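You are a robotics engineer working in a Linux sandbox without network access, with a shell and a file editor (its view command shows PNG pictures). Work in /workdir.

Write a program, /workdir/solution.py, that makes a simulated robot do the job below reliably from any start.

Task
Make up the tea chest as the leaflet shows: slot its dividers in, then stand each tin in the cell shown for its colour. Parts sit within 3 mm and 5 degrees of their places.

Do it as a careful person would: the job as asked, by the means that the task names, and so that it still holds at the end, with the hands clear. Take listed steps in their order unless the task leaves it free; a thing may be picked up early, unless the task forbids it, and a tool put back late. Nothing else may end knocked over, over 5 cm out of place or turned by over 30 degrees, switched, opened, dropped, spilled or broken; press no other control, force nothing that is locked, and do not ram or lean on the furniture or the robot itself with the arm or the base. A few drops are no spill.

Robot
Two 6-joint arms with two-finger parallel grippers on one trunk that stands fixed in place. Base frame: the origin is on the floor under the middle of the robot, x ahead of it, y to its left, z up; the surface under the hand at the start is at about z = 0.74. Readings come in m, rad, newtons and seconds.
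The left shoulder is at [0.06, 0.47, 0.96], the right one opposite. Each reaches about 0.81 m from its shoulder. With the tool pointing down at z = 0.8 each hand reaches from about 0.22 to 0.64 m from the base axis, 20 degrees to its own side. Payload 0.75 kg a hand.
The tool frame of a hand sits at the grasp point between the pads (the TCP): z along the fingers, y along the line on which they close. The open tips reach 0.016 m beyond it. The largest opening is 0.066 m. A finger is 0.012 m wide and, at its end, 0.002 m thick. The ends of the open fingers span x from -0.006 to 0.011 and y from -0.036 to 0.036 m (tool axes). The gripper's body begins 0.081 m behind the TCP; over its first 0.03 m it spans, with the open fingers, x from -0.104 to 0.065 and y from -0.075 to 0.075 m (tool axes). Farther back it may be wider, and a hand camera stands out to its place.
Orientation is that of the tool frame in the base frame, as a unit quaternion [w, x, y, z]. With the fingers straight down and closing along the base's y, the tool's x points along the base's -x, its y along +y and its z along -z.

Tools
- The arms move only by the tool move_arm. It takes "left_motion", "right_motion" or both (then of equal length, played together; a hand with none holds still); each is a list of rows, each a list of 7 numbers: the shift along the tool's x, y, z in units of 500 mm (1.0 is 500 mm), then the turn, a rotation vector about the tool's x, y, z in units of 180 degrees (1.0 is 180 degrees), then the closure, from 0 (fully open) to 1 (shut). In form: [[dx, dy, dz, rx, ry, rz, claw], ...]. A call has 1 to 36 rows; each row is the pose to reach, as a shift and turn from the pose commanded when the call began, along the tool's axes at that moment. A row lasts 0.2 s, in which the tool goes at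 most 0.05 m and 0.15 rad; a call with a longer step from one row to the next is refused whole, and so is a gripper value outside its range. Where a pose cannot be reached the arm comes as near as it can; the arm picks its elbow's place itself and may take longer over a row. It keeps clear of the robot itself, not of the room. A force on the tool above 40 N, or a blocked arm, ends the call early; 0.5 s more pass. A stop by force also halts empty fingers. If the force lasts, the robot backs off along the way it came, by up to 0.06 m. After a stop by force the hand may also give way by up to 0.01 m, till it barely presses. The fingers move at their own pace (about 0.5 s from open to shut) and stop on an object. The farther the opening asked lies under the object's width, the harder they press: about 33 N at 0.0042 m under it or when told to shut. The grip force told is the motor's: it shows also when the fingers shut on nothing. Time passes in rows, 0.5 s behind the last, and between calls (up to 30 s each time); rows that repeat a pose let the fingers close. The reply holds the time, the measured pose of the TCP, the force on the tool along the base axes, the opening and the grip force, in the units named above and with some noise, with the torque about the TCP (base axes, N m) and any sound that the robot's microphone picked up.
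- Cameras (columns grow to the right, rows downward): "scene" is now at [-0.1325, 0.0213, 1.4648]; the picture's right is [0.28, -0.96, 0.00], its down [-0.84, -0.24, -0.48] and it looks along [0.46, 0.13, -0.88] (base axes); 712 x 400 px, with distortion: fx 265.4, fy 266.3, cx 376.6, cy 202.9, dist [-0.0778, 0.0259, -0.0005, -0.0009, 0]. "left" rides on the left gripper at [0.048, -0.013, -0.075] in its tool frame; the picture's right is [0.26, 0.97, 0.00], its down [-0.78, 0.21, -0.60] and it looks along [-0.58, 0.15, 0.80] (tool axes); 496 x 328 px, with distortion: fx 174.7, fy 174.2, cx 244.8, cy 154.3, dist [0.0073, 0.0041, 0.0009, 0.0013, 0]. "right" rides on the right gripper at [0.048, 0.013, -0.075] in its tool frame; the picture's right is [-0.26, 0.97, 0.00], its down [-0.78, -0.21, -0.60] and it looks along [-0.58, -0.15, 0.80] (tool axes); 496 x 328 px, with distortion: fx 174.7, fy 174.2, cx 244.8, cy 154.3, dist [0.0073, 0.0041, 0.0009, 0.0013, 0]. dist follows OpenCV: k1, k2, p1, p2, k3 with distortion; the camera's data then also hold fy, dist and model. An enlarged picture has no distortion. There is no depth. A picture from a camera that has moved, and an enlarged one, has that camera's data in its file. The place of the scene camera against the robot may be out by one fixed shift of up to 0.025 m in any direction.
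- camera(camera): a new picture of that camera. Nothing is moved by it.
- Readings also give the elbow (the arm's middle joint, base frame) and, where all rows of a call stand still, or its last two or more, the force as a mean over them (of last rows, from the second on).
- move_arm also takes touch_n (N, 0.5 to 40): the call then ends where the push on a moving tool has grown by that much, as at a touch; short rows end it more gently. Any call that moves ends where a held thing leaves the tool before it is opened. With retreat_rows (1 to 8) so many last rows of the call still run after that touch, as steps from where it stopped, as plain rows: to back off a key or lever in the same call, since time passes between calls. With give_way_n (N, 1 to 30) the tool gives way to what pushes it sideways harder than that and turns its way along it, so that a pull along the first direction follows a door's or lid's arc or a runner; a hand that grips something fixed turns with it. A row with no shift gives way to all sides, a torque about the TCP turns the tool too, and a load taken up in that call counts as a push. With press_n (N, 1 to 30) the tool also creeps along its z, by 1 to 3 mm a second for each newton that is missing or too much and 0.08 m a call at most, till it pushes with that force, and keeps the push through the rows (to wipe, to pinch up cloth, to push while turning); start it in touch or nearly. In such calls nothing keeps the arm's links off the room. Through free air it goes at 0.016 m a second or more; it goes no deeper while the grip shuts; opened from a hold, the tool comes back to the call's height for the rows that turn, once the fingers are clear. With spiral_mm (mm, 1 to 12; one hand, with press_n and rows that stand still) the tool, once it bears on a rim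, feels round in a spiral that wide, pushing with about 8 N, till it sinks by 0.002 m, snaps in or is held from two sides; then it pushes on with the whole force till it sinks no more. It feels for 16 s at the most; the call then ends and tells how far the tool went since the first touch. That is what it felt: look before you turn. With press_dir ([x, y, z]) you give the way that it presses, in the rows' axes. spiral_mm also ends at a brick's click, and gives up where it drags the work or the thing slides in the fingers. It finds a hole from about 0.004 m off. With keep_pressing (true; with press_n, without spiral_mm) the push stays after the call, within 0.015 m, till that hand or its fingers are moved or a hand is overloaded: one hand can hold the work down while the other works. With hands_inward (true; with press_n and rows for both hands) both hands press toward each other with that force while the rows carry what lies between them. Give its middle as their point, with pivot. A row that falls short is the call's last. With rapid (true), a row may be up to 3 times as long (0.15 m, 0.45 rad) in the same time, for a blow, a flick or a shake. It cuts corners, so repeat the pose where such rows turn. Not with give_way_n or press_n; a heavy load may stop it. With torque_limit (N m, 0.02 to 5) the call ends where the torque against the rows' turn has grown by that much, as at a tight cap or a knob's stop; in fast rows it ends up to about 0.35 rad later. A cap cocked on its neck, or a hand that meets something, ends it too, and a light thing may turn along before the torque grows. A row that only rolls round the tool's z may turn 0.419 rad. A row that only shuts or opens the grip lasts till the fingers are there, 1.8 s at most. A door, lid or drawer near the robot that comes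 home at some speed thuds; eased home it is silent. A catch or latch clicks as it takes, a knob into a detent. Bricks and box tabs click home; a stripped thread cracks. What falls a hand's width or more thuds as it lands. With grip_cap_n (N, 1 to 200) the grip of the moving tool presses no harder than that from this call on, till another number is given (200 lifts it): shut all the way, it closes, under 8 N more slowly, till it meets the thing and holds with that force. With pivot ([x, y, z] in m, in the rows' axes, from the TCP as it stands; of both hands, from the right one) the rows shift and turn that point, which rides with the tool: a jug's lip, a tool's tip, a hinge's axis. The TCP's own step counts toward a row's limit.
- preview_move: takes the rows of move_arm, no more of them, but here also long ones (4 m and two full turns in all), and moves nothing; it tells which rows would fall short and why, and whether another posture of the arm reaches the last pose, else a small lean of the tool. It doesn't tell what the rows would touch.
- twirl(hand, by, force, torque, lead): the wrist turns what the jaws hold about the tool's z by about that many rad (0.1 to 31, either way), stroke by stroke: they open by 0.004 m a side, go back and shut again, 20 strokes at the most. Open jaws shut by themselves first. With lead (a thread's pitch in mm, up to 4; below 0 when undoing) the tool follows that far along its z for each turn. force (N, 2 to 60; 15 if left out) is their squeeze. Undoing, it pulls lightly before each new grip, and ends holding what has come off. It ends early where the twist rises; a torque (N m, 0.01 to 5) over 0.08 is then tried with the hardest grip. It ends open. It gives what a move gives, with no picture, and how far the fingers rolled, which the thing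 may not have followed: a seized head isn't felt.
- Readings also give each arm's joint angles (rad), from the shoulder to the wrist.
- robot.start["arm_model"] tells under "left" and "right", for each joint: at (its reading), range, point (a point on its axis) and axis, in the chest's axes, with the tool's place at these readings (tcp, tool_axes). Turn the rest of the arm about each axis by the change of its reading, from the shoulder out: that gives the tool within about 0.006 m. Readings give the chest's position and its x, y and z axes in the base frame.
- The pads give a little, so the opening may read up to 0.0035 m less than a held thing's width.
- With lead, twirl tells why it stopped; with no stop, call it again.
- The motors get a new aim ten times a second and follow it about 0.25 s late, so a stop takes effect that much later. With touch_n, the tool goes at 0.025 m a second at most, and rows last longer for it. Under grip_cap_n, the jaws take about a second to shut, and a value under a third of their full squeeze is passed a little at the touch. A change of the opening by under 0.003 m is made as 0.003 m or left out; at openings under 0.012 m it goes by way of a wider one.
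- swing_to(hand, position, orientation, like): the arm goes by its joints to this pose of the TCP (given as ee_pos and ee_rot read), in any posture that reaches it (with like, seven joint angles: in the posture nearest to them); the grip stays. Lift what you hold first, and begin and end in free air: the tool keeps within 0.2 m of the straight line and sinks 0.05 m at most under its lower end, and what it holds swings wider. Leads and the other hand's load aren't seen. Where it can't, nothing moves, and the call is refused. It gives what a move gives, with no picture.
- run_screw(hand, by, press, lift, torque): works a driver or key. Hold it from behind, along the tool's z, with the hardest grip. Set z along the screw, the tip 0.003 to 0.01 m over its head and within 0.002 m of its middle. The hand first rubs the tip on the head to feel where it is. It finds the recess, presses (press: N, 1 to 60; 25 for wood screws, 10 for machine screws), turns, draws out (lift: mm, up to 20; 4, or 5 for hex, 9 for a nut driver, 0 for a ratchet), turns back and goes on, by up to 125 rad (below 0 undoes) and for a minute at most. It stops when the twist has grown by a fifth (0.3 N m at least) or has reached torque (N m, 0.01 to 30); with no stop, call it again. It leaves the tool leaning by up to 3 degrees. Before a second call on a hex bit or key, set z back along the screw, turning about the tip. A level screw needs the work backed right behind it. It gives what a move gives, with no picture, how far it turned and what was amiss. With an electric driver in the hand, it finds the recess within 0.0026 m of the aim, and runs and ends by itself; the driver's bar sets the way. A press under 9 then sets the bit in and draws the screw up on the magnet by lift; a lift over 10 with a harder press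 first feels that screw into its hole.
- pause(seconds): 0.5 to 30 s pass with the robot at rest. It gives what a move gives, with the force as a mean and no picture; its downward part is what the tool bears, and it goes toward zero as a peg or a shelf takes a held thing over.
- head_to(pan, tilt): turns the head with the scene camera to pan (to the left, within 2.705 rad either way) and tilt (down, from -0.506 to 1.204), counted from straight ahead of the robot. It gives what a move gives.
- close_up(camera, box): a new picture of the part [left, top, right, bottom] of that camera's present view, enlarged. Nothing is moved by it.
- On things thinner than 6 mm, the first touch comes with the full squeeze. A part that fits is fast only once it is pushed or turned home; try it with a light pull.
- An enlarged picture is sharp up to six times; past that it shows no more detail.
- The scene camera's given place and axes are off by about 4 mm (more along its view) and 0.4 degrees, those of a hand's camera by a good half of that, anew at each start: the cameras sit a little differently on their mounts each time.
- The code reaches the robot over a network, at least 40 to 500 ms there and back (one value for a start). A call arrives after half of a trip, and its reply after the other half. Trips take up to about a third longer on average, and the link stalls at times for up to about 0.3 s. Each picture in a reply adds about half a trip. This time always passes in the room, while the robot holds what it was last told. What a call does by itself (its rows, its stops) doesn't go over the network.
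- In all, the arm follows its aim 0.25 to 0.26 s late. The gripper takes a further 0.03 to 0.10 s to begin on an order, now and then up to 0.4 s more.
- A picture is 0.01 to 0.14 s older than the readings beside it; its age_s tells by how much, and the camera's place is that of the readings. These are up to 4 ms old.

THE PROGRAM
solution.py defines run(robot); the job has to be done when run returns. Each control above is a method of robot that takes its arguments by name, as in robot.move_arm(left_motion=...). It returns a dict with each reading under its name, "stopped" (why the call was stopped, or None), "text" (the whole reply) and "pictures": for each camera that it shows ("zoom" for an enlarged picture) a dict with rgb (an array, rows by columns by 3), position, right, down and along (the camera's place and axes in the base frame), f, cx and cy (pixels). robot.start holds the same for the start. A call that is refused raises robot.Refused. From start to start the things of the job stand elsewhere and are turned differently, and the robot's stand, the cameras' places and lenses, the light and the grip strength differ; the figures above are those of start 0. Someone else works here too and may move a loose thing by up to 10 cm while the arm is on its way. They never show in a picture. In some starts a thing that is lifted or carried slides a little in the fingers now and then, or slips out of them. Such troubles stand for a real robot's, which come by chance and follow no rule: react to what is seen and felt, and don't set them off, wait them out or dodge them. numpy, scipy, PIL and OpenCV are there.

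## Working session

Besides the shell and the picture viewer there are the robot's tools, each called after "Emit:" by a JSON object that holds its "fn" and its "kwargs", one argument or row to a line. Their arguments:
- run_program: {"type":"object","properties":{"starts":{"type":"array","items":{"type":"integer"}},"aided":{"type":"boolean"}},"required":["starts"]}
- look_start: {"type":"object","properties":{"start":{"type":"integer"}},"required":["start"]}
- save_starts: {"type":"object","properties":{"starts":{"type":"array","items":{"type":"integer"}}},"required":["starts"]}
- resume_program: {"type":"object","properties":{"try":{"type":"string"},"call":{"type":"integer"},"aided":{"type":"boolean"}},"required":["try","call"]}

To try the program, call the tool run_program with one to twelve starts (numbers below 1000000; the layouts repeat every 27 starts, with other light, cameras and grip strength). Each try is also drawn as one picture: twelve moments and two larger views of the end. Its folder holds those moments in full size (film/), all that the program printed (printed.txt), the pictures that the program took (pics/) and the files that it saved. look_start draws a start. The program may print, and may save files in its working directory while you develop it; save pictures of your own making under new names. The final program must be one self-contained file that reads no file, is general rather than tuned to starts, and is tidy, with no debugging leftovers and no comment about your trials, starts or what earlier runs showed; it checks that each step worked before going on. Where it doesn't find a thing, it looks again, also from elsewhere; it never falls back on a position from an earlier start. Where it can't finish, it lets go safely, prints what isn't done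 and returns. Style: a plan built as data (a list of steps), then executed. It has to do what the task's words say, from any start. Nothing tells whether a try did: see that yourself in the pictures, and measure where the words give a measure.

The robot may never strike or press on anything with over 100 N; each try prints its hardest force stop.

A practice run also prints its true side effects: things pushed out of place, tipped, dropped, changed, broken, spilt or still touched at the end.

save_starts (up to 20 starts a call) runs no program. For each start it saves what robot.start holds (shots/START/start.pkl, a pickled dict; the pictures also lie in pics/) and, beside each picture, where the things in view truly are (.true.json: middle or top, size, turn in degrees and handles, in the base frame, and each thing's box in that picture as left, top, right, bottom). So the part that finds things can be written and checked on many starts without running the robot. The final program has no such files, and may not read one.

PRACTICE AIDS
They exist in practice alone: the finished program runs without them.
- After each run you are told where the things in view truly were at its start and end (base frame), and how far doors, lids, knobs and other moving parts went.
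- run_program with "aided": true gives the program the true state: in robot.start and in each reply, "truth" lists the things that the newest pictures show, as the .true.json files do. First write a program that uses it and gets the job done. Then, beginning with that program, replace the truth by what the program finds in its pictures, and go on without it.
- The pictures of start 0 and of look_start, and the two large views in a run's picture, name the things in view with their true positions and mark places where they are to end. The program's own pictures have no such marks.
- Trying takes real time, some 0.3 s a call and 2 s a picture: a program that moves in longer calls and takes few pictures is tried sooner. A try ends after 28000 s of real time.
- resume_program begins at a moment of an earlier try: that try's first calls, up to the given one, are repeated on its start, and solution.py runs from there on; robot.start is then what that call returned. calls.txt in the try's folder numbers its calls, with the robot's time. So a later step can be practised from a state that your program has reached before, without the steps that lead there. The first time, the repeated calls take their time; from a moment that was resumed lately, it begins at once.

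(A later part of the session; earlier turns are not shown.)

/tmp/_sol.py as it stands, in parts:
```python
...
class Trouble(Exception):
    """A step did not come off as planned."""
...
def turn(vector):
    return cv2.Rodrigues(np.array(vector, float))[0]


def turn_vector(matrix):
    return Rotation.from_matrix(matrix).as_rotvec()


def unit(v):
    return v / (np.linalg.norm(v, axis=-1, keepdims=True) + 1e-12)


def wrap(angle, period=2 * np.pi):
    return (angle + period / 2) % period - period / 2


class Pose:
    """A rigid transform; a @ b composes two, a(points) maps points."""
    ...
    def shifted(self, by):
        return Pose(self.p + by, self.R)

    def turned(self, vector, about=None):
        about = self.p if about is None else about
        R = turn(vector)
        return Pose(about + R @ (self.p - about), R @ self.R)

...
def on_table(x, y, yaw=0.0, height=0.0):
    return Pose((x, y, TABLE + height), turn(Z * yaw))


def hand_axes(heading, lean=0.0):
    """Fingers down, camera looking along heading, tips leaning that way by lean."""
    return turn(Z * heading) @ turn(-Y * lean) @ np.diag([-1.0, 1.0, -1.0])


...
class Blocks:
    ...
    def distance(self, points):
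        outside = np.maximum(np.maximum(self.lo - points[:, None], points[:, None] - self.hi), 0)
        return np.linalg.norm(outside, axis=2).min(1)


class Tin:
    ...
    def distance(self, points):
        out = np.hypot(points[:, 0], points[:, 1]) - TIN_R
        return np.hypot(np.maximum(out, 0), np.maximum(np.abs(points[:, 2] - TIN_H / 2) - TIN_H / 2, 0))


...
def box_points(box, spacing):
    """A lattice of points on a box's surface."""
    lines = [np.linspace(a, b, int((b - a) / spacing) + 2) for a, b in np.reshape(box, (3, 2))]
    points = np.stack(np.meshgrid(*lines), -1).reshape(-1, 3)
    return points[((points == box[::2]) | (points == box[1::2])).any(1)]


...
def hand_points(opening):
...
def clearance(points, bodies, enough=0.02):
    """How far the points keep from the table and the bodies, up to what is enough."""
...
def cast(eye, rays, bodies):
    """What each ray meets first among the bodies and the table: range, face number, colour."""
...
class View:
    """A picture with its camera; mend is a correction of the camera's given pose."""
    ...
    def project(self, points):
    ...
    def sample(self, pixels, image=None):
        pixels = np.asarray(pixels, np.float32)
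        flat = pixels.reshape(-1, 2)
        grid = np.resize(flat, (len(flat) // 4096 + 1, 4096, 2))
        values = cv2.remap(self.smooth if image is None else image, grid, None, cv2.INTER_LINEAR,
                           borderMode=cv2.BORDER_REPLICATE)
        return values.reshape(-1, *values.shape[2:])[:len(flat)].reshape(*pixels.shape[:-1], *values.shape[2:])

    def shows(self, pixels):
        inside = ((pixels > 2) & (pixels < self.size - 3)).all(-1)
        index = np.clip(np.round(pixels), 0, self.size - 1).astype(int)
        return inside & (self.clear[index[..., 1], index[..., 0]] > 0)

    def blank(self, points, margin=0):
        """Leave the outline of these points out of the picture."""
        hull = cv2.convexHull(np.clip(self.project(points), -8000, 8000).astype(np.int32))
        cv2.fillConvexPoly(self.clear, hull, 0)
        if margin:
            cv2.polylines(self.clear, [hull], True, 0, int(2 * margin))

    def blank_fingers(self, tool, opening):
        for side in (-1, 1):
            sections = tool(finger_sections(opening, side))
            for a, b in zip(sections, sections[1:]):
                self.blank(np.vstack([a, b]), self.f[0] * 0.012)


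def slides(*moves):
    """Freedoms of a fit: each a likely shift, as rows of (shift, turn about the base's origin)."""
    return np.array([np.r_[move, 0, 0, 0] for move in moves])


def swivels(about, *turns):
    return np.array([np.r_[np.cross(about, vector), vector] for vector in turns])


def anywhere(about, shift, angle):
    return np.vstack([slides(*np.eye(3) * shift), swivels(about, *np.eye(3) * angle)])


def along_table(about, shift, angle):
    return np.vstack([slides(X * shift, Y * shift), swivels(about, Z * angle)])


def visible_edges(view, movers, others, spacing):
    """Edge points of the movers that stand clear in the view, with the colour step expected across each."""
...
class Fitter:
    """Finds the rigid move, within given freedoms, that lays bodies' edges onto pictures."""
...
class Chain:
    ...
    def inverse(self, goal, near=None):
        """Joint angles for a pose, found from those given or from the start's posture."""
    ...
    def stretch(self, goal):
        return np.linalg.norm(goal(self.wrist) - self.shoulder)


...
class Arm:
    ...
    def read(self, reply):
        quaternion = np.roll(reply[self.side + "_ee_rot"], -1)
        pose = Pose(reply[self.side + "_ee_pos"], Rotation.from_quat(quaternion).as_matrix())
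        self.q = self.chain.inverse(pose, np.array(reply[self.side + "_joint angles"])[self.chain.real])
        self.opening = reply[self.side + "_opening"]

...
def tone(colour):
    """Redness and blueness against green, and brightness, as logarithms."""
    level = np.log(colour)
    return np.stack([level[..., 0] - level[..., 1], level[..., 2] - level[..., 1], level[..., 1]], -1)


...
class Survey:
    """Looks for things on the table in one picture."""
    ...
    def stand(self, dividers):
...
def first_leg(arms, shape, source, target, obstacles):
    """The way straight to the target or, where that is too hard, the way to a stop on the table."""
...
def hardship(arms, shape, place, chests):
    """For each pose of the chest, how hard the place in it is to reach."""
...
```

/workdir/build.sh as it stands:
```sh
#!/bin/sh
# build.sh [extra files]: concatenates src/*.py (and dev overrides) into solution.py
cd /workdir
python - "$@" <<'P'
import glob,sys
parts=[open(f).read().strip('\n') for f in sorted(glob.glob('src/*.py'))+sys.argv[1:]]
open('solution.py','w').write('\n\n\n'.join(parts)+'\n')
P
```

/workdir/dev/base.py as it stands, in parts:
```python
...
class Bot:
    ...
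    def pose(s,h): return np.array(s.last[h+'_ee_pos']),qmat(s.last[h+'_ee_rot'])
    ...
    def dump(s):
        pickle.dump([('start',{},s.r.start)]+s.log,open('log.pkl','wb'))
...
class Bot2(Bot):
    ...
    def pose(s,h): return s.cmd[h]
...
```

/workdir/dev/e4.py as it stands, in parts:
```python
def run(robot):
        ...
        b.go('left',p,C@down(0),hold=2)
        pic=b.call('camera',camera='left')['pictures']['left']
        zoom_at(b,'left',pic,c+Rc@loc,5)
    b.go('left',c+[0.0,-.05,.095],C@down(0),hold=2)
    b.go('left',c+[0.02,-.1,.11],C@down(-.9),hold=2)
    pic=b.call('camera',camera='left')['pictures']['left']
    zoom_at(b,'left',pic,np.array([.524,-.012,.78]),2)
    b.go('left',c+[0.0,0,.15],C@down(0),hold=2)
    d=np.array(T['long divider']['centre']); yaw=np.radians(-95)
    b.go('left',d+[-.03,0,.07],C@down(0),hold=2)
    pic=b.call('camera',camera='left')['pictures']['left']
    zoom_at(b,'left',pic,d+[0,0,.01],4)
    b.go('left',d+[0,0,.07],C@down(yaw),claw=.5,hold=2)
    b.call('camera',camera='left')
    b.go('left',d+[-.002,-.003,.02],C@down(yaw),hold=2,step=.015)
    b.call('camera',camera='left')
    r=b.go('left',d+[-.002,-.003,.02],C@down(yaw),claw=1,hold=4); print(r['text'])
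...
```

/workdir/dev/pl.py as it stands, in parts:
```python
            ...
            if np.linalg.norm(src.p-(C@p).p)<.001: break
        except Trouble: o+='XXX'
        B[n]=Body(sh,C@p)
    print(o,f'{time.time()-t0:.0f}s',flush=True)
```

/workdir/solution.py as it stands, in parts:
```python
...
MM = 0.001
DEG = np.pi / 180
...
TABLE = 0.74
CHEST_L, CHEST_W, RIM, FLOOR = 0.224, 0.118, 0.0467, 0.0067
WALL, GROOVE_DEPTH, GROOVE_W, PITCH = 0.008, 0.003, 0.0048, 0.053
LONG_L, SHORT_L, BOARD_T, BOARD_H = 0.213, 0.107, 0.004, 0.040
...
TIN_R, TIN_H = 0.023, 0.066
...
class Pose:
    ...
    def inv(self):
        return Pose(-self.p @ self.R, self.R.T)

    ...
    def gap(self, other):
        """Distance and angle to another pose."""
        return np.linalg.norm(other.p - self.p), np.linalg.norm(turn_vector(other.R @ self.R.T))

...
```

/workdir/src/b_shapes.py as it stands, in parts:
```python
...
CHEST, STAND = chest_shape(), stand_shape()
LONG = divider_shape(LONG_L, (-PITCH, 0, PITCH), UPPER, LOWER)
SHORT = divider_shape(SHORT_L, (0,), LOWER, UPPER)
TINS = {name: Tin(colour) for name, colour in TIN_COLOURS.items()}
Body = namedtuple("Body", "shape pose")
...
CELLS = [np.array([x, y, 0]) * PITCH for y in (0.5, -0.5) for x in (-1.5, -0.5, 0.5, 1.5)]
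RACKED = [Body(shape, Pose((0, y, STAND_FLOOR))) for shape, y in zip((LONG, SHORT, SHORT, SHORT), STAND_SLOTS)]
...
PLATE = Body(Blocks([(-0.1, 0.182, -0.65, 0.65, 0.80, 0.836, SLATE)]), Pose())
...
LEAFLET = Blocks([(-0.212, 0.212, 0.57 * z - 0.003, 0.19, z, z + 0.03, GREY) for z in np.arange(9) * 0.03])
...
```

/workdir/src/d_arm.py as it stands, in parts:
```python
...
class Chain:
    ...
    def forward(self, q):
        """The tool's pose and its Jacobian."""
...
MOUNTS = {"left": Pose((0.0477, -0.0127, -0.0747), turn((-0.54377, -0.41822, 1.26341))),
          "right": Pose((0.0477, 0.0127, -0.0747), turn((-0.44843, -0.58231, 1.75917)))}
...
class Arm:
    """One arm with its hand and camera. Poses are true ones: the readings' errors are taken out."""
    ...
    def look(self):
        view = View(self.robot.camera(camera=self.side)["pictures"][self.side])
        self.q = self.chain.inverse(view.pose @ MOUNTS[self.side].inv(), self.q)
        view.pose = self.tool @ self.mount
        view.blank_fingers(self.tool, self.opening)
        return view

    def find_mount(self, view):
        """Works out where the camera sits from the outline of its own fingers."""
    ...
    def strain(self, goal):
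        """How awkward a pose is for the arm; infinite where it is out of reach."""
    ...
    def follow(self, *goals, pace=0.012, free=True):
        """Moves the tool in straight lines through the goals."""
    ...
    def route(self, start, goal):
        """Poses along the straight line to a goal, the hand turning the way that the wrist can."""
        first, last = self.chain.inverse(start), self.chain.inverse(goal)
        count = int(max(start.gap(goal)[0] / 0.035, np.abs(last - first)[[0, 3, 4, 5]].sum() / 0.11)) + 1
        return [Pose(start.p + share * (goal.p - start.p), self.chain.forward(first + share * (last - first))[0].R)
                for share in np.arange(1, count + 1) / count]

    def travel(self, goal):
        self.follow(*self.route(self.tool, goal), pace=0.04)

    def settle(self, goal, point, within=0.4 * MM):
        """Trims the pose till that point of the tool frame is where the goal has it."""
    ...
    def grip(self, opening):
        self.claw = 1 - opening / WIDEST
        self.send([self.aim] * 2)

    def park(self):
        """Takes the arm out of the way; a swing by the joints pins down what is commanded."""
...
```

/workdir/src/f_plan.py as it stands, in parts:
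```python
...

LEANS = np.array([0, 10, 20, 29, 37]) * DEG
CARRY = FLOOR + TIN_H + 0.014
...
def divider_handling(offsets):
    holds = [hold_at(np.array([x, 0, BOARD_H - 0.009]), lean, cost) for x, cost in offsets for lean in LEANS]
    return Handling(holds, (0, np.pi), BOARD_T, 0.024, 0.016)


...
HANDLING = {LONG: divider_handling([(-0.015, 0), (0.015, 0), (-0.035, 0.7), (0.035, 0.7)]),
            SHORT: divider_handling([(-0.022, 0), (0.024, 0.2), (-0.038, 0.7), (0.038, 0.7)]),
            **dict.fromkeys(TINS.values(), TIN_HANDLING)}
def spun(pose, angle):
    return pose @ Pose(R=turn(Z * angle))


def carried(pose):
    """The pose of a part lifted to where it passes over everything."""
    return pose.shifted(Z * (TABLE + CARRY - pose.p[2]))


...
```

```bash
cd /workdir && python - <<'E'
s=open('src/f_plan.py').read()
s=s.replace("LEANS = np.array([0, 10, 20, 29, 37]) * DEG","LEANS = np.array([0, 10, 20, 29, 37, 46, 57, 68]) * DEG")
s=s.replace("for x, cost in offsets for lean in LEANS]","for x, cost in offsets for lean in LEANS[:5]]")
open('src/f_plan.py','w').write(s)
s=open('dev/pl.py').read()
s=s.replace("except Trouble: o+='XXX'","""except Trouble:
            o+='XXX'
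            if os.environ.get('V'):
              hd=HANDLING[sh]
              for h in hd.holds:
                for P,op in((src,hd.pick_opening),(C@p,hd.release_opening)):
                  for sp in hd.spins[:2]:
                    t=spun(P,sp)@h.pose.inv(); hi=carried(spun(P,sp))@h.pose.inv()
                    if arms[0].chain.stretch(hi)<.6: print(round(h.cost,1),op,round(sp),round(arms[0].chain.stretch(hi),3),arms[0].chain.inverse(hi),round(clearance(t(hand_points(op)),list(B.values())),4))""")
open('dev/pl.py','w').write(s)
E
V=1 python dev/pl.py 6 | grep -v " 0.024 3" | awk '$1>1.5 || NF>12' | head -40;  python dev/pl.py 7 15
```

```text
2.1 0.024 0 0.298 [ 0.21  0.05  2.31  0.75  0.62 -1.55] 0.0105
2.1 0.016 3 0.572 [ 0.61  0.9   0.87  0.51  1.29 -1.45] 0.02
3.4 0.024 0 0.28 [ 0.14  0.06  2.38  1.06  0.63 -1.9 ] 0.009
3.4 0.016 3 0.565 [ 0.56  0.89  0.94  0.67  1.25 -1.57] 0.0109
1.0 0.024 0 0.339 [ 0.37  0.12  2.15  0.41  0.67 -1.1 ] 0.0117
2.1 0.024 0 0.315 [ 0.29  0.1   2.24  0.73  0.59 -1.45] 0.0105
2.1 0.016 3 0.58 [ 0.66  0.94  0.78  0.5   1.3  -1.39] 0.02
3.4 0.024 0 0.297 [ 0.23  0.1   2.32  1.07  0.59 -1.82] 0.009
3.4 0.016 3 0.571 [ 0.62  0.92  0.87  0.66  1.24 -1.51] 0.02
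1.7 0.024 0 0.308 [ 0.24  0.03  2.27  0.45  0.68 -1.26] 0.0117
1.7 0.016 3 0.577 [ 0.62  0.9   0.82  0.35  1.35 -1.38] 0.02
2.8 0.024 0 0.287 [ 0.15  0.02  2.35  0.76  0.64 -1.61] 0.0105
2.8 0.016 3 0.568 [ 0.57  0.87  0.91  0.52  1.29 -1.49] 0.02
4.1 0.024 0 0.271 [ 0.07  0.03  2.41  1.05  0.66 -1.94] 0.01
4.1 0.016 3 0.561 [ 0.53  0.87  0.97  0.67  1.26 -1.61] 0.0196
1.7 0.024 0 0.352 [ 0.41  0.16  2.1   0.39  0.67 -1.04] 0.0117
1.7 0.016 3 0.598 [ 0.74  1.06  0.51  0.33  1.45 -1.22] 0.02
2.8 0.024 0 0.328 [ 0.34  0.13  2.19  0.71  0.58 -1.39] 0.0105
2.8 0.016 3 0.586 [ 0.69  0.98  0.71  0.49  1.32 -1.34] 0.02
4.1 0.024 0 0.308 [ 0.28  0.13  2.27  1.06  0.56 -1.76] 0.009
4.1 0.016 3 0.577 [ 0.65  0.95  0.82  0.66  1.25 -1.46] 0.02
6 H [2.9 1.9 1.3 0.8 1.2 1.4 1.  0.6 1.5 2.8 2.1 1.6]
    0:XXX 1:l20(2.9) 2:l10(2.1) 3:l10(1.4) bla:l29(3.7) ora:r0(5.7)l20(3.3) pur:r10(5.4)l20(2.7) blu:r20(2.4) yel:r20(3.7) gre:r29(3.5) red:r0(4.6)l10(1.9) cre:r0(4.2)l10(1.5) 22s
7 H [1.6 6.3 2.3 0.7 0.3 1.  1.  0.3 1.1 1.8 1.5 0.7]
    0:l20(2.6) 1:XXX 2:l20(3.6) 3:l10(1.7) bla:r46(7.6) ora:r29(4.5) blu:r20(2.7) yel:r10(1.8) red:r29(4.4) pur:r0(4.2)l10(1.5) gre:r10(1.2) cre:r29(5.3) 9s
15 H [0.  0.  0.  0.  0.  0.  0.1 0.4 0.  0.  0.  0. ]
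    0:l0(0.8) 1:l0(0.9) 2:l0(0.9) 3:l0(0.9) cre:l20(2.0) red:l46(7.7) pur:r20(3.2) gre:r0(3.6)l0(0.9) yel:r0(3.6)l0(1.0) blu:r10(3.6)l0(0.9) bla:r20(6.2)l0(1.3) ora:r20(5.3)l0(1.4) 28s
```

```bash
cd /workdir && sed -i 's/arms\[0\].chain.inverse(hi),round/arms[0].chain.inverse(hi),arms[0].chain.inverse(t),round/' dev/pl.py && V=1 python dev/pl.py 6 | grep "^2.1" | head -4
```

```text
2.1 0.024 0 0.298 [ 0.21  0.05  2.31  0.75  0.62 -1.55] [ 0.21  0.3   2.36  1.18  0.44 -2.04] 0.0105
2.1 0.024 3 0.465 [ 0.63  0.5   1.59 -0.25  1.5   2.68] [ 0.63  0.66  1.63 -0.26  1.31  2.73] 0.0105
2.1 0.016 3 0.572 [ 0.61  0.9   0.87  0.51  1.29 -1.45] [ 0.61  1.01  0.93  0.54  1.14 -1.54] 0.02
2.1 0.024 0 0.315 [ 0.29  0.1   2.24  0.73  0.59 -1.45] [ 0.29  0.33  2.29  1.15  0.42 -1.92] 0.0105
```

```bash
cd /workdir && sed -i 's/              for h in hd.holds:/              for h in hd.holds:\n                print("S",h.cost,[stance(arms[0],P,h.pose,hd.spins,op,list(B.values()))[0] for P,op in((src,hd.pick_opening),(C@p,hd.release_opening))],[arms[0].strain(spun(C@p,3.1416)@h.pose.inv())])/' dev/pl.py && V=1 python dev/pl.py 6 | grep "^S" | head -8; sed -n '/def strain/,/q\[3\]/p' src/d_arm.py
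```

```text
S 0.0 [np.float64(0.35947308420467666), inf] [inf]
S 0.25 [np.float64(0.4314312090153938), inf] [inf]
S 1.0 [np.float64(0.6073559506532308), inf] [inf]
S 2.1025000000000005 [np.float64(0.953677067002592), inf] [inf]
S 3.4225000000000003 [np.float64(1.3660863627378226), inf] [inf]
S 0.0 [np.float64(0.3508322415651373), inf] [inf]
S 0.25 [np.float64(0.4140409702189381), inf] [inf]
S 1.0 [np.float64(0.5703432582289613), inf] [inf]
    def strain(self, goal):
        """How awkward a pose is for the arm; infinite where it is out of reach."""
        stretch = self.chain.stretch(goal)
        if not 0.2 < stretch < REACH:
            return np.inf
        q = self.chain.inverse(goal)
        if (q < self.chain.limits[:, 0] + 0.25).any() or (q > self.chain.limits[:, 1] - 0.25).any() or q[4] < 0.2:
            return np.inf
        return (max(stretch - 0.5, 0) / 0.06) ** 2 + 0.12 * q[5] ** 2 + 0.5 * q[3] ** 2
```

```bash
cd /workdir && python - <<'E'
s=open('src/d_arm.py').read()
s=s.replace("""        if (q < self.chain.limits[:, 0] + 0.25).any() or (q > self.chain.limits[:, 1] - 0.25).any() or q[4] < 0.2:""","""        spare = np.minimum(q - self.chain.limits[:, 0], self.chain.limits[:, 1] - q)
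        if (spare < [0.1, 0.04, 0.1, 0.3, 0.1, 0.3]).any() or q[4] < 0.2:""")
open('src/d_arm.py','w').write(s)
E
cat > src/g_job.py <<'E'
# ---------------------------------------------------------------- the job

WORK_AREA = box_points(np.array([0.17, 0.72, -0.55, 0.55, TABLE, TABLE + TIN_H]), 1)
LEAFLET_AREA = box_points(np.array([0.58, 0.85, -0.42, 0.52, TABLE, TABLE + 0.28]), 1)
DIVIDERS = ("long divider", "first short divider", "second short divider", "third short divider")


def level(pose, height=0.0):
    return on_table(pose.p[0], pose.p[1], pose.yaw, height)


def match(name, views, movers, freedoms, others=(), riders=(), least=0.42):
    """The fit of these bodies to the pictures; trouble if they don't show there."""
    fit = Fitter(views, movers, freedoms, others, riders).run()
    if fit.score < least or fit.count < 20:
        raise Trouble(f"the {name} is not where it was expected")
    return fit


class Job:
    """What is known of the table, and the things that can be done on it."""

    def __init__(self, robot):
        self.robot = robot
        self.arms = [Arm(robot, "left"), Arm(robot, "right")]
        self.scene_shift, self.wide = np.zeros(3), None
        self.chest, self.layout = None, None
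        self.loose, self.fitted = {}, {}

    # ------------------------------------------------------------ what stands where

    def inside(self, chest, kind=object):
        return [Body(shape, chest @ pose) for shape, pose in self.fitted.values() if isinstance(shape, kind)]

    def others(self, *but):
        return [body for name, body in self.loose.items() if name not in but] + [PLATE]

    def everything(self, *but):
        return self.others(*but) + [Body(CHEST, self.chest)] + self.inside(self.chest)

    def turn_head(self, pan, tilt):
        self.robot.head_to(pan=pan, tilt=tilt)
        self.wide = View(self.robot.camera(camera="scene")["pictures"]["scene"])

    def overhead(self, points):
        """An enlarged picture of these points from the scene camera, without the robot's own parts."""
        pixels = self.wide.project(points - self.scene_shift)
        half = self.wide.size / 2 * np.clip((np.ptp(pixels, axis=0) / self.wide.size).max(), 1 / 6, 1)
        middle = np.clip((pixels.min(0) + pixels.max(0)) / 2, half, self.wide.size - half)
        box = [int(edge) for edge in np.r_[middle - half, middle + half]]
        view = View(self.robot.close_up(camera="scene", box=box)["pictures"]["zoom"], Pose(self.scene_shift))
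        view.blank(box_points(np.array([0, 0.18, -0.6, 0.6, 0.83, 0.835]), 1))
        for arm in self.arms:
            if not arm.resting:
                view.blank_fingers(arm.tool, arm.opening)
                for part in HAND_BOXES:
                    view.blank(arm.tool(box_points(part, 1)), view.f[0] * 0.008)
        return view

    def find_chest(self, survey):
        """The chest as the scene camera sees it, turned the way that it was last known to be."""
        found, eye = survey.chest(), survey.view.pose.p
        if found.score < 0.12:
            raise Trouble("the chest is not in view")
        pose = found.pose
        if self.chest is not None and abs(wrap(pose.yaw - self.chest.yaw)) > np.pi / 2:
            pose = spun(pose, np.pi)
        depth = 0.02 if self.chest is None else 0.002
        freedoms = np.vstack([anywhere(pose.p, 0.005, 0.3 * DEG), swivels(pose.p, Z * 2 * DEG),
                              slides(unit(pose.p - eye) * depth)])
        return match("chest", [survey.view], [Body(CHEST, pose)], freedoms, riders=self.inside(pose)).move @ pose

    def clear_view(self):
        for arm in self.arms:
            arm.park()
        if self.wide is None:
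            self.turn_head(0.0, 0.9)
        return Survey(self.overhead(WORK_AREA))

    def survey(self):
        """Finds the chest and everything that is not in it yet."""
        survey = self.clear_view()
        self.chest = level(self.find_chest(survey))
        held = [arm.held for arm in self.arms]
        racked = {name: body for name, body in zip(DIVIDERS, RACKED) if name not in [*self.fitted, *held]}
        if racked:
            found = survey.stand(racked.values())
            if found.score < 0.25:
                raise Trouble("the dividers are not in view")
            self.loose["stand"] = Body(STAND, found.pose)
            self.loose.update({name: Body(shape, found.pose @ pose) for name, (shape, pose) in racked.items()})
        leaflet = self.loose["leaflet"].pose
        allowed = LEAFLET.distance(leaflet.inv()(GRID.reshape(-1, 3))).reshape(GRID.shape[:2]) > 0.018
        for colour, shape in TINS.items():
            name = colour + " tin"
            if name not in [*self.fitted, *held]:
                found = survey.tin(colour, allowed)
                if found.score < 0.2:
                    raise Trouble(f"the {name} is not in view")
                self.loose[name] = Body(shape, found.pose)

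    def read_leaflet(self):
        self.clear_view()
        survey = Survey(self.overhead(LEAFLET_AREA))
        found = survey.leaflet()
        layout, miss = survey.layout(found.pose)
        if found.score < 0.3 or miss > 0.55:
            raise Trouble("the leaflet cannot be read")
        self.loose["leaflet"], self.layout = Body(LEAFLET, found.pose), layout

    # ------------------------------------------------------------ getting the hands' bearings

    def viewpoints(self, arm):
        """Poses from which a hand's camera has the chest in full view from different sides."""
        away = self.chest.p - arm.chain.shoulder
        for swing, slant in ((-40, 35), (0, 12), (45, 35), (0, 48)):
            for extra in range(0, 40, 4):
                heading = np.arctan2(away[1], away[0]) + swing * DEG
                sight = hand_axes(heading, (slant + extra) * DEG)[:, 2]
                R = hand_axes(heading, (slant + extra - 17) * DEG)
                pose = Pose(self.chest.p + Z * 0.03 - sight * 0.2 / sight[2] ** 2 * -sight[2] - R @ arm.mount.p, R)
                if arm.strain(pose) < 3 and pose.p[0] > 0.16:
                    yield pose
                    break

    def label_side(self, view, chest):
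        """Evidence that the label is on the chest's -y wall (above 0) or on its +y wall (below 0)."""
        evidence = 0.0
        for side in (-1, 1):
            points = chest([(x, side * CHEST_W / 2, 0.026) for x in (-0.08, -0.06, 0.06, 0.08, -0.03, -0.01, 0.01, 0.03)])
            pixels, rays = view.project(points), unit(points - view.pose.p)
            reach = cast(view.pose.p, rays, [Body(CHEST, chest)] + self.others())[0]
            seen = view.shows(pixels) & (reach > np.linalg.norm(points - view.pose.p, axis=1) - 0.002)
            if -side * (rays @ chest.R[:, 1]).mean() > 0.2 and seen[:4].sum() > 1 and seen[4:].sum() > 2:
                redness = tone(view.sample(pixels) + 4)[:, 0]
                greener = np.median(redness[:4][seen[:4]]) - np.median(redness[4:][seen[4:]])
                evidence -= side * np.clip(greener / 0.12 - 1, -1, 1)
        return evidence

    def take_bearings(self):
        """Looks at the chest with all cameras, and works out their errors and those of the joints' readings."""
        self.chest, self.scene_shift = None, np.zeros(3)
        survey = self.clear_view()
        first = self.find_chest(survey)
        self.chest, sights = level(first), []
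        evidence = self.label_side(survey.view, first)
        for arm in self.arms:
            for pose in list(self.viewpoints(arm)):
                arm.travel(pose)
                view = arm.look()
                known = sum(sight[0] is arm for sight in sights)
                if not known:
                    arm.find_mount(view)
                roll = swivels(arm.tool.p, arm.tool.R[:, 2] * (1.5 if known else 5) * DEG)
                freedoms = np.vstack([anywhere(arm.tool.p, 0.004 if known else 0.01, 1.3 * DEG), roll])
                fit = Fitter([view], [Body(CHEST, self.chest)], freedoms).run(seeds=500, keep=6)
                if fit.score > 0.55 and fit.count > 100:
                    evidence += self.label_side(view, fit.move @ self.chest)
                    sights.append((arm, arm.q, arm.tool.inv() @ fit.move @ self.chest))
                    self.reconcile(first, sights)
            arm.park()
        if any(sum(sight[0] is arm for sight in sights) < 2 for arm in self.arms) or self.reconcile(first, sights) > 3:
            raise Trouble("the hands' cameras do not agree on where the chest is")
        if abs(evidence) < 0.5:
            raise Trouble("the chest's label is not in view")
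        self.scene_shift = self.chest.p - first.p
        self.chest = spun(self.chest, 0 if evidence > 0 else np.pi)

    def reconcile(self, first, sights):
        """Sets the joints' offsets and the chest's pose that suit all sights best; gives the worst miss."""
        likely = np.tile([0.01, 0.01, 0.01, 0.025, 0.025, 0.08], 2)

        def misses(x):
            chest, out = on_table(*x[12:]), []
            for arm, q, in_hand in sights:
                seen = arm.chain.forward(q + x[:12].reshape(2, 6)[self.arms.index(arm)])[0] @ in_hand
                out += [(seen.p - chest.p) / (0.6 * MM), turn_vector(seen.R @ chest.R.T) / (0.25 * DEG)]
            return np.r_[x[:12] / likely, (x[12:14] - first.p[:2]) / 0.015, wrap(x[14] - first.yaw) / (0.6 * DEG),
                         np.concatenate(out)]

        start = np.r_[self.arms[0].offsets, self.arms[1].offsets, self.chest.p[:2], self.chest.yaw]
        result = least_squares(misses, start, x_scale=0.01)
        self.arms[0].offsets, self.arms[1].offsets = result.x[:12].reshape(2, 6)
        self.chest = on_table(*result.x[12:])
        return np.abs(result.fun[15:]).max()

    # ------------------------------------------------------------ taking and carrying

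    def go(self, arm, goal):
        """Brings one arm to a pose over the table, the other one being out of the way."""
        for other in self.arms:
            if other is not arm:
                other.park()
        points, leaflet = hand_points(WIDEST), [self.loose["leaflet"]]
        if any(clearance(pose(points), leaflet) < 0.004 for pose in arm.route(arm.tool, goal)[:-1]):
            for end in (arm.tool, goal):
                arm.travel(end.shifted(leaflet[0].pose.R[:, 1] * -0.07))
        arm.travel(goal)

    def sight_loose(self, arm, name):
        """Where the hand's camera sees a part that stands on the table or in the stand."""
        view, (shape, pose) = arm.look(), self.loose[name]
        blur = anywhere(arm.tool.p, 1.2 * MM, 0.3 * DEG)
        if isinstance(shape, Tin):
            freedoms = np.vstack([blur, slides(X * 0.008, Y * 0.008)])
            return match(name, [view], [Body(shape, pose)], freedoms, self.everything(name)).move @ pose
        group = ["stand"] + [other for other in DIVIDERS if other in self.loose]
        freedoms = np.vstack([blur, along_table(self.loose["stand"].pose.p, 0.006, 2 * DEG)])
        move = match("stand", [view], [self.loose[n] for n in group], freedoms, self.everything(*group)).move
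        for member in group:
            shape, pose = self.loose[member]
            self.loose[member] = Body(shape, level(move @ pose, pose.p[2] - TABLE))
            if member == name:
                part = Body(shape, move @ pose)
        along, across, _ = part.pose.R.T
        freedoms = np.vstack([slides(along * 2 * MM, across * 0.4 * MM), swivels(part.pose.p, along * 1.5 * DEG, Z * 0.4 * DEG)])
        return match(name, [view], [part], freedoms, self.everything(name)).move @ part.pose

    def take(self, name, leg):
        arm, shape = leg.arm, self.loose[name].shape
        handling, part = HANDLING[shape], leg.source
        self.loose[name] = Body(shape, part)
        arm.claw = 0.0
        self.go(arm, carried(part).shifted(Z * -0.025) @ leg.hold.inv())
        part = self.sight_loose(arm, name)
        goal = part @ leg.hold.inv()
        if handling.pick_opening < WIDEST:
            arm.grip(handling.pick_opening)
        arm.follow(goal.shifted(Z * 0.035), goal.shifted(Z * 0.02), pace=0.01)
        arm.follow(goal, pace=0.005)
        arm.settle(goal, PAD, 0.7 * MM)
        if arm.tool.gap(goal)[0] > 0.004:
            raise Trouble(f"the fingers did not get round the {name}")
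        arm.grip(0.0)
        hold = arm.tool.inv() @ part
        arm.held, arm.hold = name, Pose(hold.p - Y * hold(Z * (hold.inv()(PAD))[2])[1], hold.R)
        del self.loose[name]
        self.check_grip(arm)
        arm.follow(arm.tool.shifted(Z * 0.02), pace=0.004, free=False)
        arm.follow(arm.tool.shifted(Z * (TABLE + CARRY - (arm.tool @ arm.hold).p[2])))
        self.check_grip(arm)

    def check_grip(self, arm):
        width = HANDLING[SHAPES[arm.held]].width
        if not max(width - 0.005, 0.0015) < arm.opening < width + 0.0015:
            name, arm.held = arm.held, None
            raise Trouble(f"the {name} is not in the fingers")

    def observe(self, arm, both=True):
        """Where the hand's camera sees the chest; also finds how the part sits in the fingers."""
        self.check_grip(arm)
        held = Body(SHAPES[arm.held], arm.tool @ arm.hold)
        views = [arm.look()]
        chest = self.sight_chest(arm, views[0], [held])
        if both:
            box = box_points(np.array([-0.125, 0.125, -0.075, 0.075, 0, 0.11]), 1)
            views.append(self.overhead(chest(box)))
            freedoms = np.vstack([slides(*np.eye(3) * 0.003), swivels(chest.p, *np.eye(3) * 0.4 * DEG)])
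            fit = Fitter(views[1:], [Body(CHEST, chest)], freedoms, [held] + self.others(), self.inside(chest)).run()
            views[1].pose = fit.move.inv() @ views[1].pose
            views = views if fit.score > 0.45 and fit.count > 60 else views[:1]
        x, y, z = arm.tool.R.T
        freedoms = np.vstack([slides(x * 1.5 * MM, y * 0.5 * MM, z * 1.5 * MM),
                              swivels(arm.tool(PAD), x * 1.5 * DEG, y * 1.5 * DEG, z * 1.0 * DEG)])
        around = [Body(CHEST, chest)] + self.inside(chest) + self.others()
        fit = match(arm.held, views[::-1], [held], freedoms, around, least=0.35)
        arm.hold = arm.tool.inv() @ fit.move @ held.pose
        return chest

    def sight_chest(self, arm, view, others=()):
        freedoms = np.vstack([anywhere(arm.tool.p, 0.8 * MM, 0.25 * DEG), along_table(self.chest.p, 0.003, 1 * DEG)])
        movers = [Body(CHEST, self.chest)] + self.inside(self.chest, Blocks)
        chest = match("chest", [view], movers, freedoms, [*others, *self.others()],
                      self.inside(self.chest, Tin)).move @ self.chest
        self.chest = level(chest)
        return chest

    def let_go(self, arm):
        arm.grip(HANDLING[SHAPES[arm.held]].release_opening)
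        arm.held = None
        arm.follow(arm.tool.shifted(Z * 0.025), pace=0.005, free=False)
        arm.follow(arm.tool.shifted(Z * 0.03))

    # ------------------------------------------------------------ putting in

    def slot(self, arm, place):
        """Lowers one end of the divider into its groove, then the other, and pushes it home."""
        half = SHAPES[arm.held].length / 2
        end = np.sign(arm.hold.inv()(PAD)[0])
        corner = X * end * half

        def tool(depth, gap, rise):
            part = Pose().turned(Y * end * rise / (2 * half), corner)
            return chest @ place @ part.shifted(X * end * (0.5 * MM - gap) + Z * (BOARD_H - depth)) @ arm.hold.inv()

        chest = self.chest
        arm.follow(tool(-0.016, 1.7 * MM, 0.008))
        chest = self.observe(arm)
        arm.follow(tool(-0.003, 1.7 * MM, 0.008), pace=0.004)
        arm.settle(tool(-0.003, 1.7 * MM, 0.008), arm.hold(corner))
        arm.follow(tool(0.005, 1.7 * MM, 0.008), pace=0.002, free=False)
        arm.follow(tool(0.005, -0.7 * MM, 0.008), pace=0.001, free=False)
        arm.follow(tool(0.008, -0.5 * MM, 0), pace=0.001, free=False)
        chest = self.observe(arm)
        ends = ((chest @ place).inv() @ arm.tool @ arm.hold)([corner, -corner])
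        if ends[:, 2].max() > BOARD_H - 0.003 or np.abs(ends[:, 1]).max() > 0.002:
            raise Trouble(f"the {arm.held} missed its grooves")
        arm.follow(tool(0.024, 0.5 * MM, 0), pace=0.003, free=False)
        arm.follow(tool(BOARD_H + 0.001, 0.5 * MM, 0), pace=0.003, free=False)
        if ((chest @ place).inv() @ arm.tool @ arm.hold).p[2] > 0.003:
            raise Trouble(f"the {arm.held} sticks in its grooves")

    def lower(self, arm, place):
        """Lowers the tin into its cell."""
        def tool(height):
            return (chest @ place).shifted(Z * height) @ arm.hold.inv()

        chest = self.observe(arm)
        arm.follow(tool(TIN_H + 0.004), pace=0.005)
        arm.follow(tool(BOARD_H + 0.004), pace=0.005)
        arm.settle(tool(BOARD_H + 0.004), arm.hold.p)
        for height in (BOARD_H - 0.009, -0.0005):
            arm.follow(tool(height), pace=0.003, free=False)
            if arm.tool.p[2] - tool(height).p[2] > 0.004:
                raise Trouble(f"the {arm.held} catches on the edge of its cell")

    def set_down(self, arm, spot):
        name = arm.held
        self.check_grip(arm)
        arm.follow(spot.shifted(Z * 0.012) @ arm.hold.inv())
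        arm.follow(spot.shifted(Z * -0.001) @ arm.hold.inv(), pace=0.002, free=False)
        self.loose[name] = Body(SHAPES[name], level(arm.tool @ arm.hold))
        self.let_go(arm)

    def confirm(self, arm, name, place):
        """Checks with the hand's camera that the part sits in its place."""
        arm.grip(WIDEST)
        view = arm.look()
        chest = self.sight_chest(arm, view, [Body(SHAPES[name], self.chest @ place)])
        part = Body(SHAPES[name], chest @ place)
        around = [Body(CHEST, chest)] + self.inside(chest)
        fit = match(name, [view], [part], anywhere(part.pose.p, 1.5 * MM, 1 * DEG), around, least=0.3)
        far, angle = part.pose.gap(fit.move @ part.pose)
        if far > 2.8 * MM or angle > 4 * DEG:
            raise Trouble(f"the {name} is not seated")
        self.fitted[name] = Body(part.shape, place)

    def put_in(self, name, place):
        shape = SHAPES[name]
        while True:
            leg = first_leg(self.arms, shape, self.loose[name].pose, self.chest @ place, self.everything(name))
            self.take(name, leg)
            self.go(leg.arm, carried(leg.target) @ leg.arm.hold.inv())
            if leg.target.p[2] > TABLE + FLOOR / 2:
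                break
            self.set_down(leg.arm, leg.target)
        place = self.chest.inv() @ leg.target
        (self.lower if isinstance(shape, Tin) else self.slot)(leg.arm, place)
        self.let_go(leg.arm)
        self.confirm(leg.arm, name, place)

    def recover(self):
        for arm in self.arms:
            if not arm.resting:
                arm.follow(arm.tool.shifted(Z * max(0.002, TABLE + CARRY + TIN_H - arm.tool.p[2])), pace=0.006, free=False)


SHAPES = {**{name: body.shape for name, body in zip(DIVIDERS, RACKED)},
          **{colour + " tin": shape for colour, shape in TINS.items()}}


def run(robot):
    job = Job(robot)
    job.take_bearings()
    job.read_leaflet()
    job.survey()
    steps = [(DIVIDERS[0], Pose(Z * FLOOR))]
    steps += [(name, Pose((x, 0, FLOOR), turn(Z * np.pi / 2))) for name, x in zip(DIVIDERS[1:], (-PITCH, 0, PITCH))]
    tins = [(colour + " tin", Pose(cell + Z * FLOOR)) for colour, cell in zip(job.layout, CELLS)]
    steps += sorted(tins, key=lambda step: -hardship(job.arms, SHAPES[step[0]], step[1], [job.chest])[0])
    for name, place in steps:
        job.put_in(name, place)
    job.clear_view()
E
cat > dev/trace.py <<'E'
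import pickle as _pk, traceback as _tb, os as _os, time as _time
np.set_printoptions(precision=2, suppress=True, linewidth=200)
_LOG = []; _F = None; _N = [0]; _T = [0, 0]; _MOVES = []
def _say(*a):
    print(f'[{_N[0]} {_T[0]:.0f}s]', *a, file=_F, flush=True)
class _Proxy:
    def __init__(s, r): s.r = r; s.start = r.start; s.Refused = r.Refused
    def __getattr__(s, n):
        def f(**k):
            _N[0] += 1
            r = getattr(s.r, n)(**k); _T[0] = r.get('time_s', _T[0])
            _LOG.append((n, k, {a: b for a, b in r.items() if a != 'pictures'}))
            if r.get('stopped'): _say('STOPPED', n, r['stopped'])
            if 'sound' in r.get('text', '').lower() or 'heard' in r.get('text', '').lower(): _say('SOUND', [l for l in r['text'].split('\n') if 'sound' in l.lower() or 'heard' in l.lower()])
            return r
        return f
def _overlay(v, movers, others):
    sc = 2
    im = (255 * (cv2.resize(v.rgb, None, fx=sc, fy=sc, interpolation=cv2.INTER_CUBIC) / 255) ** .8).astype(np.uint8)
    cs, _ = cv2.findContours(cv2.resize(v.clear, None, fx=sc, fy=sc, interpolation=cv2.INTER_NEAREST), cv2.RETR_LIST, cv2.CHAIN_APPROX_NONE)
    cv2.drawContours(im, cs, -1, (255, 0, 255), 1)
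    for u in visible_edges(v, movers, others, 3.0)[1]:
        cv2.circle(im, (int(((u[0] + .5) * sc - .5) * 8), int(((u[1] + .5) * sc - .5) * 8)), 6, (0, 255, 0), -1, cv2.LINE_AA, 3)
    return im
_run0 = Fitter.run
def _frun(s, *a, **k):
    f = _run0(s, *a, **k); p = s.movers[0].pose; sh = s.movers[0].shape
    nm = {id(CHEST): 'chest', id(STAND): 'stand', id(LONG): 'long', id(SHORT): 'short'}.get(id(sh), 'tin')
    _T[1] += 1
    mv = [Body(b.shape, f.move @ b.pose) for b in s.movers]; ot = s.others + [Body(b.shape, f.move @ b.pose) for b in s.riders]
    for i, v in enumerate(s.views): cv2.imwrite(f'fit_{_T[1]:03d}_{i}.jpg', _overlay(v, mv, ot)[..., ::-1], [1, 88])
    sd = np.sqrt(np.diag(f.spread)) * [1e3, 1e3, 1e3, 57.3, 57.3, 57.3] if f.spread is not None else None
    _say(f'  fit{_T[1]} {nm} v{len(s.views)} sc {f.score:.2f} n {f.count} d', (f.move(p.p) - p.p) @ p.R * 1e3, turn_vector(f.move.R) @ p.R / DEG, 'sd', sd)
    return f
Fitter.run = _frun
_play0 = Arm.play
def _play(s, path, free=True):
    q0, l0 = s.q.copy(), s.leads.copy()
    _play0(s, path, free)
    _MOVES.append((s.side, q0, np.array(path), s.aim.copy(), s.q.copy(), free, s.held, l0))
    g = s.chain.forward(path[-1] + s.offsets)[0]; t = s.tool
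    _say(f'    {s.side[0]} n{len(path)} {"free" if free else "cont"} err', (t.p - g.p) * 1e3, turn_vector(t.R @ g.R.T) / DEG, 'dq', np.round((s.q - path[-1]) * 1e3, 1), 'z %.1f op %.1f' % ((t.p[2] - TABLE) * 1e3, s.opening * 1e3))
Arm.play = _play
def _wrap(cls, n):
    f0 = getattr(cls, n)
    def f(s, *a, **k):
        _say(n.upper(), *[x if isinstance(x, str) else getattr(x, 'side', '') if not isinstance(x, Leg) else f'{x.arm.side} cost {x.cost:.1f} lean {np.degrees(np.arccos(min(1,-x.hold.R[2,2]))):.0f} grip {x.hold.inv()(PAD)*1e3}' for x in a])
        try: r = f0(s, *a, **k)
        except Trouble as e:
            if not hasattr(e, 'said'): _say('TROUBLE', e); e.said = 1
            raise
        if n == 'take_bearings': _say('offsets', [a.offsets * 1e3 for a in s.arms], 'mounts', [(a.mount.p - MOUNTS[a.side].p) * 1e3 for a in s.arms], 'chest', s.chest.p * 1e3, s.chest.yaw / DEG, 'shift', s.scene_shift * 1e3)
        if n == 'reconcile': _say('miss', round(r, 2))
        return r
    setattr(cls, n, f)
for _n in 'take_bearings reconcile survey take observe slot lower set_down confirm let_go recover shift_chest'.split():
    if hasattr(Job, _n): _wrap(Job, _n)
_real_run = run
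def run(robot):
    global _F
    _F = open('trace.txt', 'w'); t0 = _time.time()
    try: _real_run(_Proxy(robot))
    except Exception:
        _say(_tb.format_exc()); print(_tb.format_exc()[-300:])
    finally:
        _say('END real', round(_time.time() - t0)); _pk.dump((_LOG, _MOVES), open('log2.pkl', 'wb'))
E
./build.sh dev/trace.py && python -c "import solution"
```

```text
(no output)
```

Emit:
{"fn": "run_program", "kwargs": {
  "starts": [2],
  "aided": true
}}

```text
start 2: the program ran to its end; ended at 160 s after 82 calls; force stops 0; side effects: chest cross is still touched; picture: runs/011_start2/film.png
truly, at the start (base frame, m): bamboo tea chest middle [0.457, 0.156, 0.763], turned -89.0 degrees; long divider middle [0.555, 0.416, 0.766], turned -95.0 degrees; short divider middle [0.447, 0.425, 0.766], turned -95.0 degrees; short divider middle [0.483, 0.422, 0.766], turned -95.0 degrees; short divider middle [0.519, 0.419, 0.766], turned -95.0 degrees; green tea tin middle [0.614, 0.093, 0.773], turned 137.0 degrees; yellow tea tin middle [0.468, -0.102, 0.773], turned -39.0 degrees; red tea tin middle [0.304, -0.343, 0.773], turned 166.0 degrees; cream tea tin middle [0.524, -0.012, 0.773], turned -176.0 degrees; blue tea tin middle [0.6, 0.21, 0.773], turned 63.0 degrees; black tea tin middle [0.336, -0.073, 0.773], turned -80.0 degrees; orange tea tin middle [0.573, -0.169, 0.773], turned -25.0 degrees; purple tea tin middle [0.38, -0.158, 0.773], turned 89.0 degrees; divider stand middle [0.501, 0.421, 0.749], turned -95.0 degrees
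truly, at the end (base frame, m): bamboo tea chest middle [0.457, 0.156, 0.763], turned -89.0 degrees; long divider middle [0.459, 0.156, 0.767], turned 91.0 degrees; short divider middle [0.447, 0.425, 0.766], turned -95.0 degrees; short divider middle [0.483, 0.422, 0.766], turned -95.0 degrees; short divider middle [0.455, 0.207, 0.799], turned 0.0 degrees; green tea tin middle [0.614, 0.093, 0.773], turned 137.0 degrees; yellow tea tin middle [0.468, -0.102, 0.773], turned -39.0 degrees; red tea tin middle [0.304, -0.343, 0.773], turned 166.0 degrees; cream tea tin middle [0.524, -0.012, 0.773], turned -176.0 degrees; blue tea tin middle [0.6, 0.21, 0.773], turned 63.0 degrees; black tea tin middle [0.336, -0.073, 0.773], turned -80.0 degrees; orange tea tin middle [0.573, -0.169, 0.773], turned -25.0 degrees; purple tea tin middle [0.38, -0.158, 0.773], turned 89.0 degrees; divider stand middle [0.501, 0.421, 0.749], turned -95.0 degrees; leaflet middle [0.787, 0.087, 0.873], turned -96.0 degrees; black roller middle [0.31, -0.76, 0.752], turned -90.0 degrees
~~~~~~~~~~~~~~~~~~~~~~~^^^^^^^^^^^^^^^^
  File "solution.py", line 1388, in f
    try: r = f0(s, *a, **k)
             ~~^^^^^^^^^^^^
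  File "solution.py", line 1266, in slot
    raise Trouble(f"the {arm.held} sticks in its grooves")
<run_path>.Trouble: the first short divider sticks in its grooves
```

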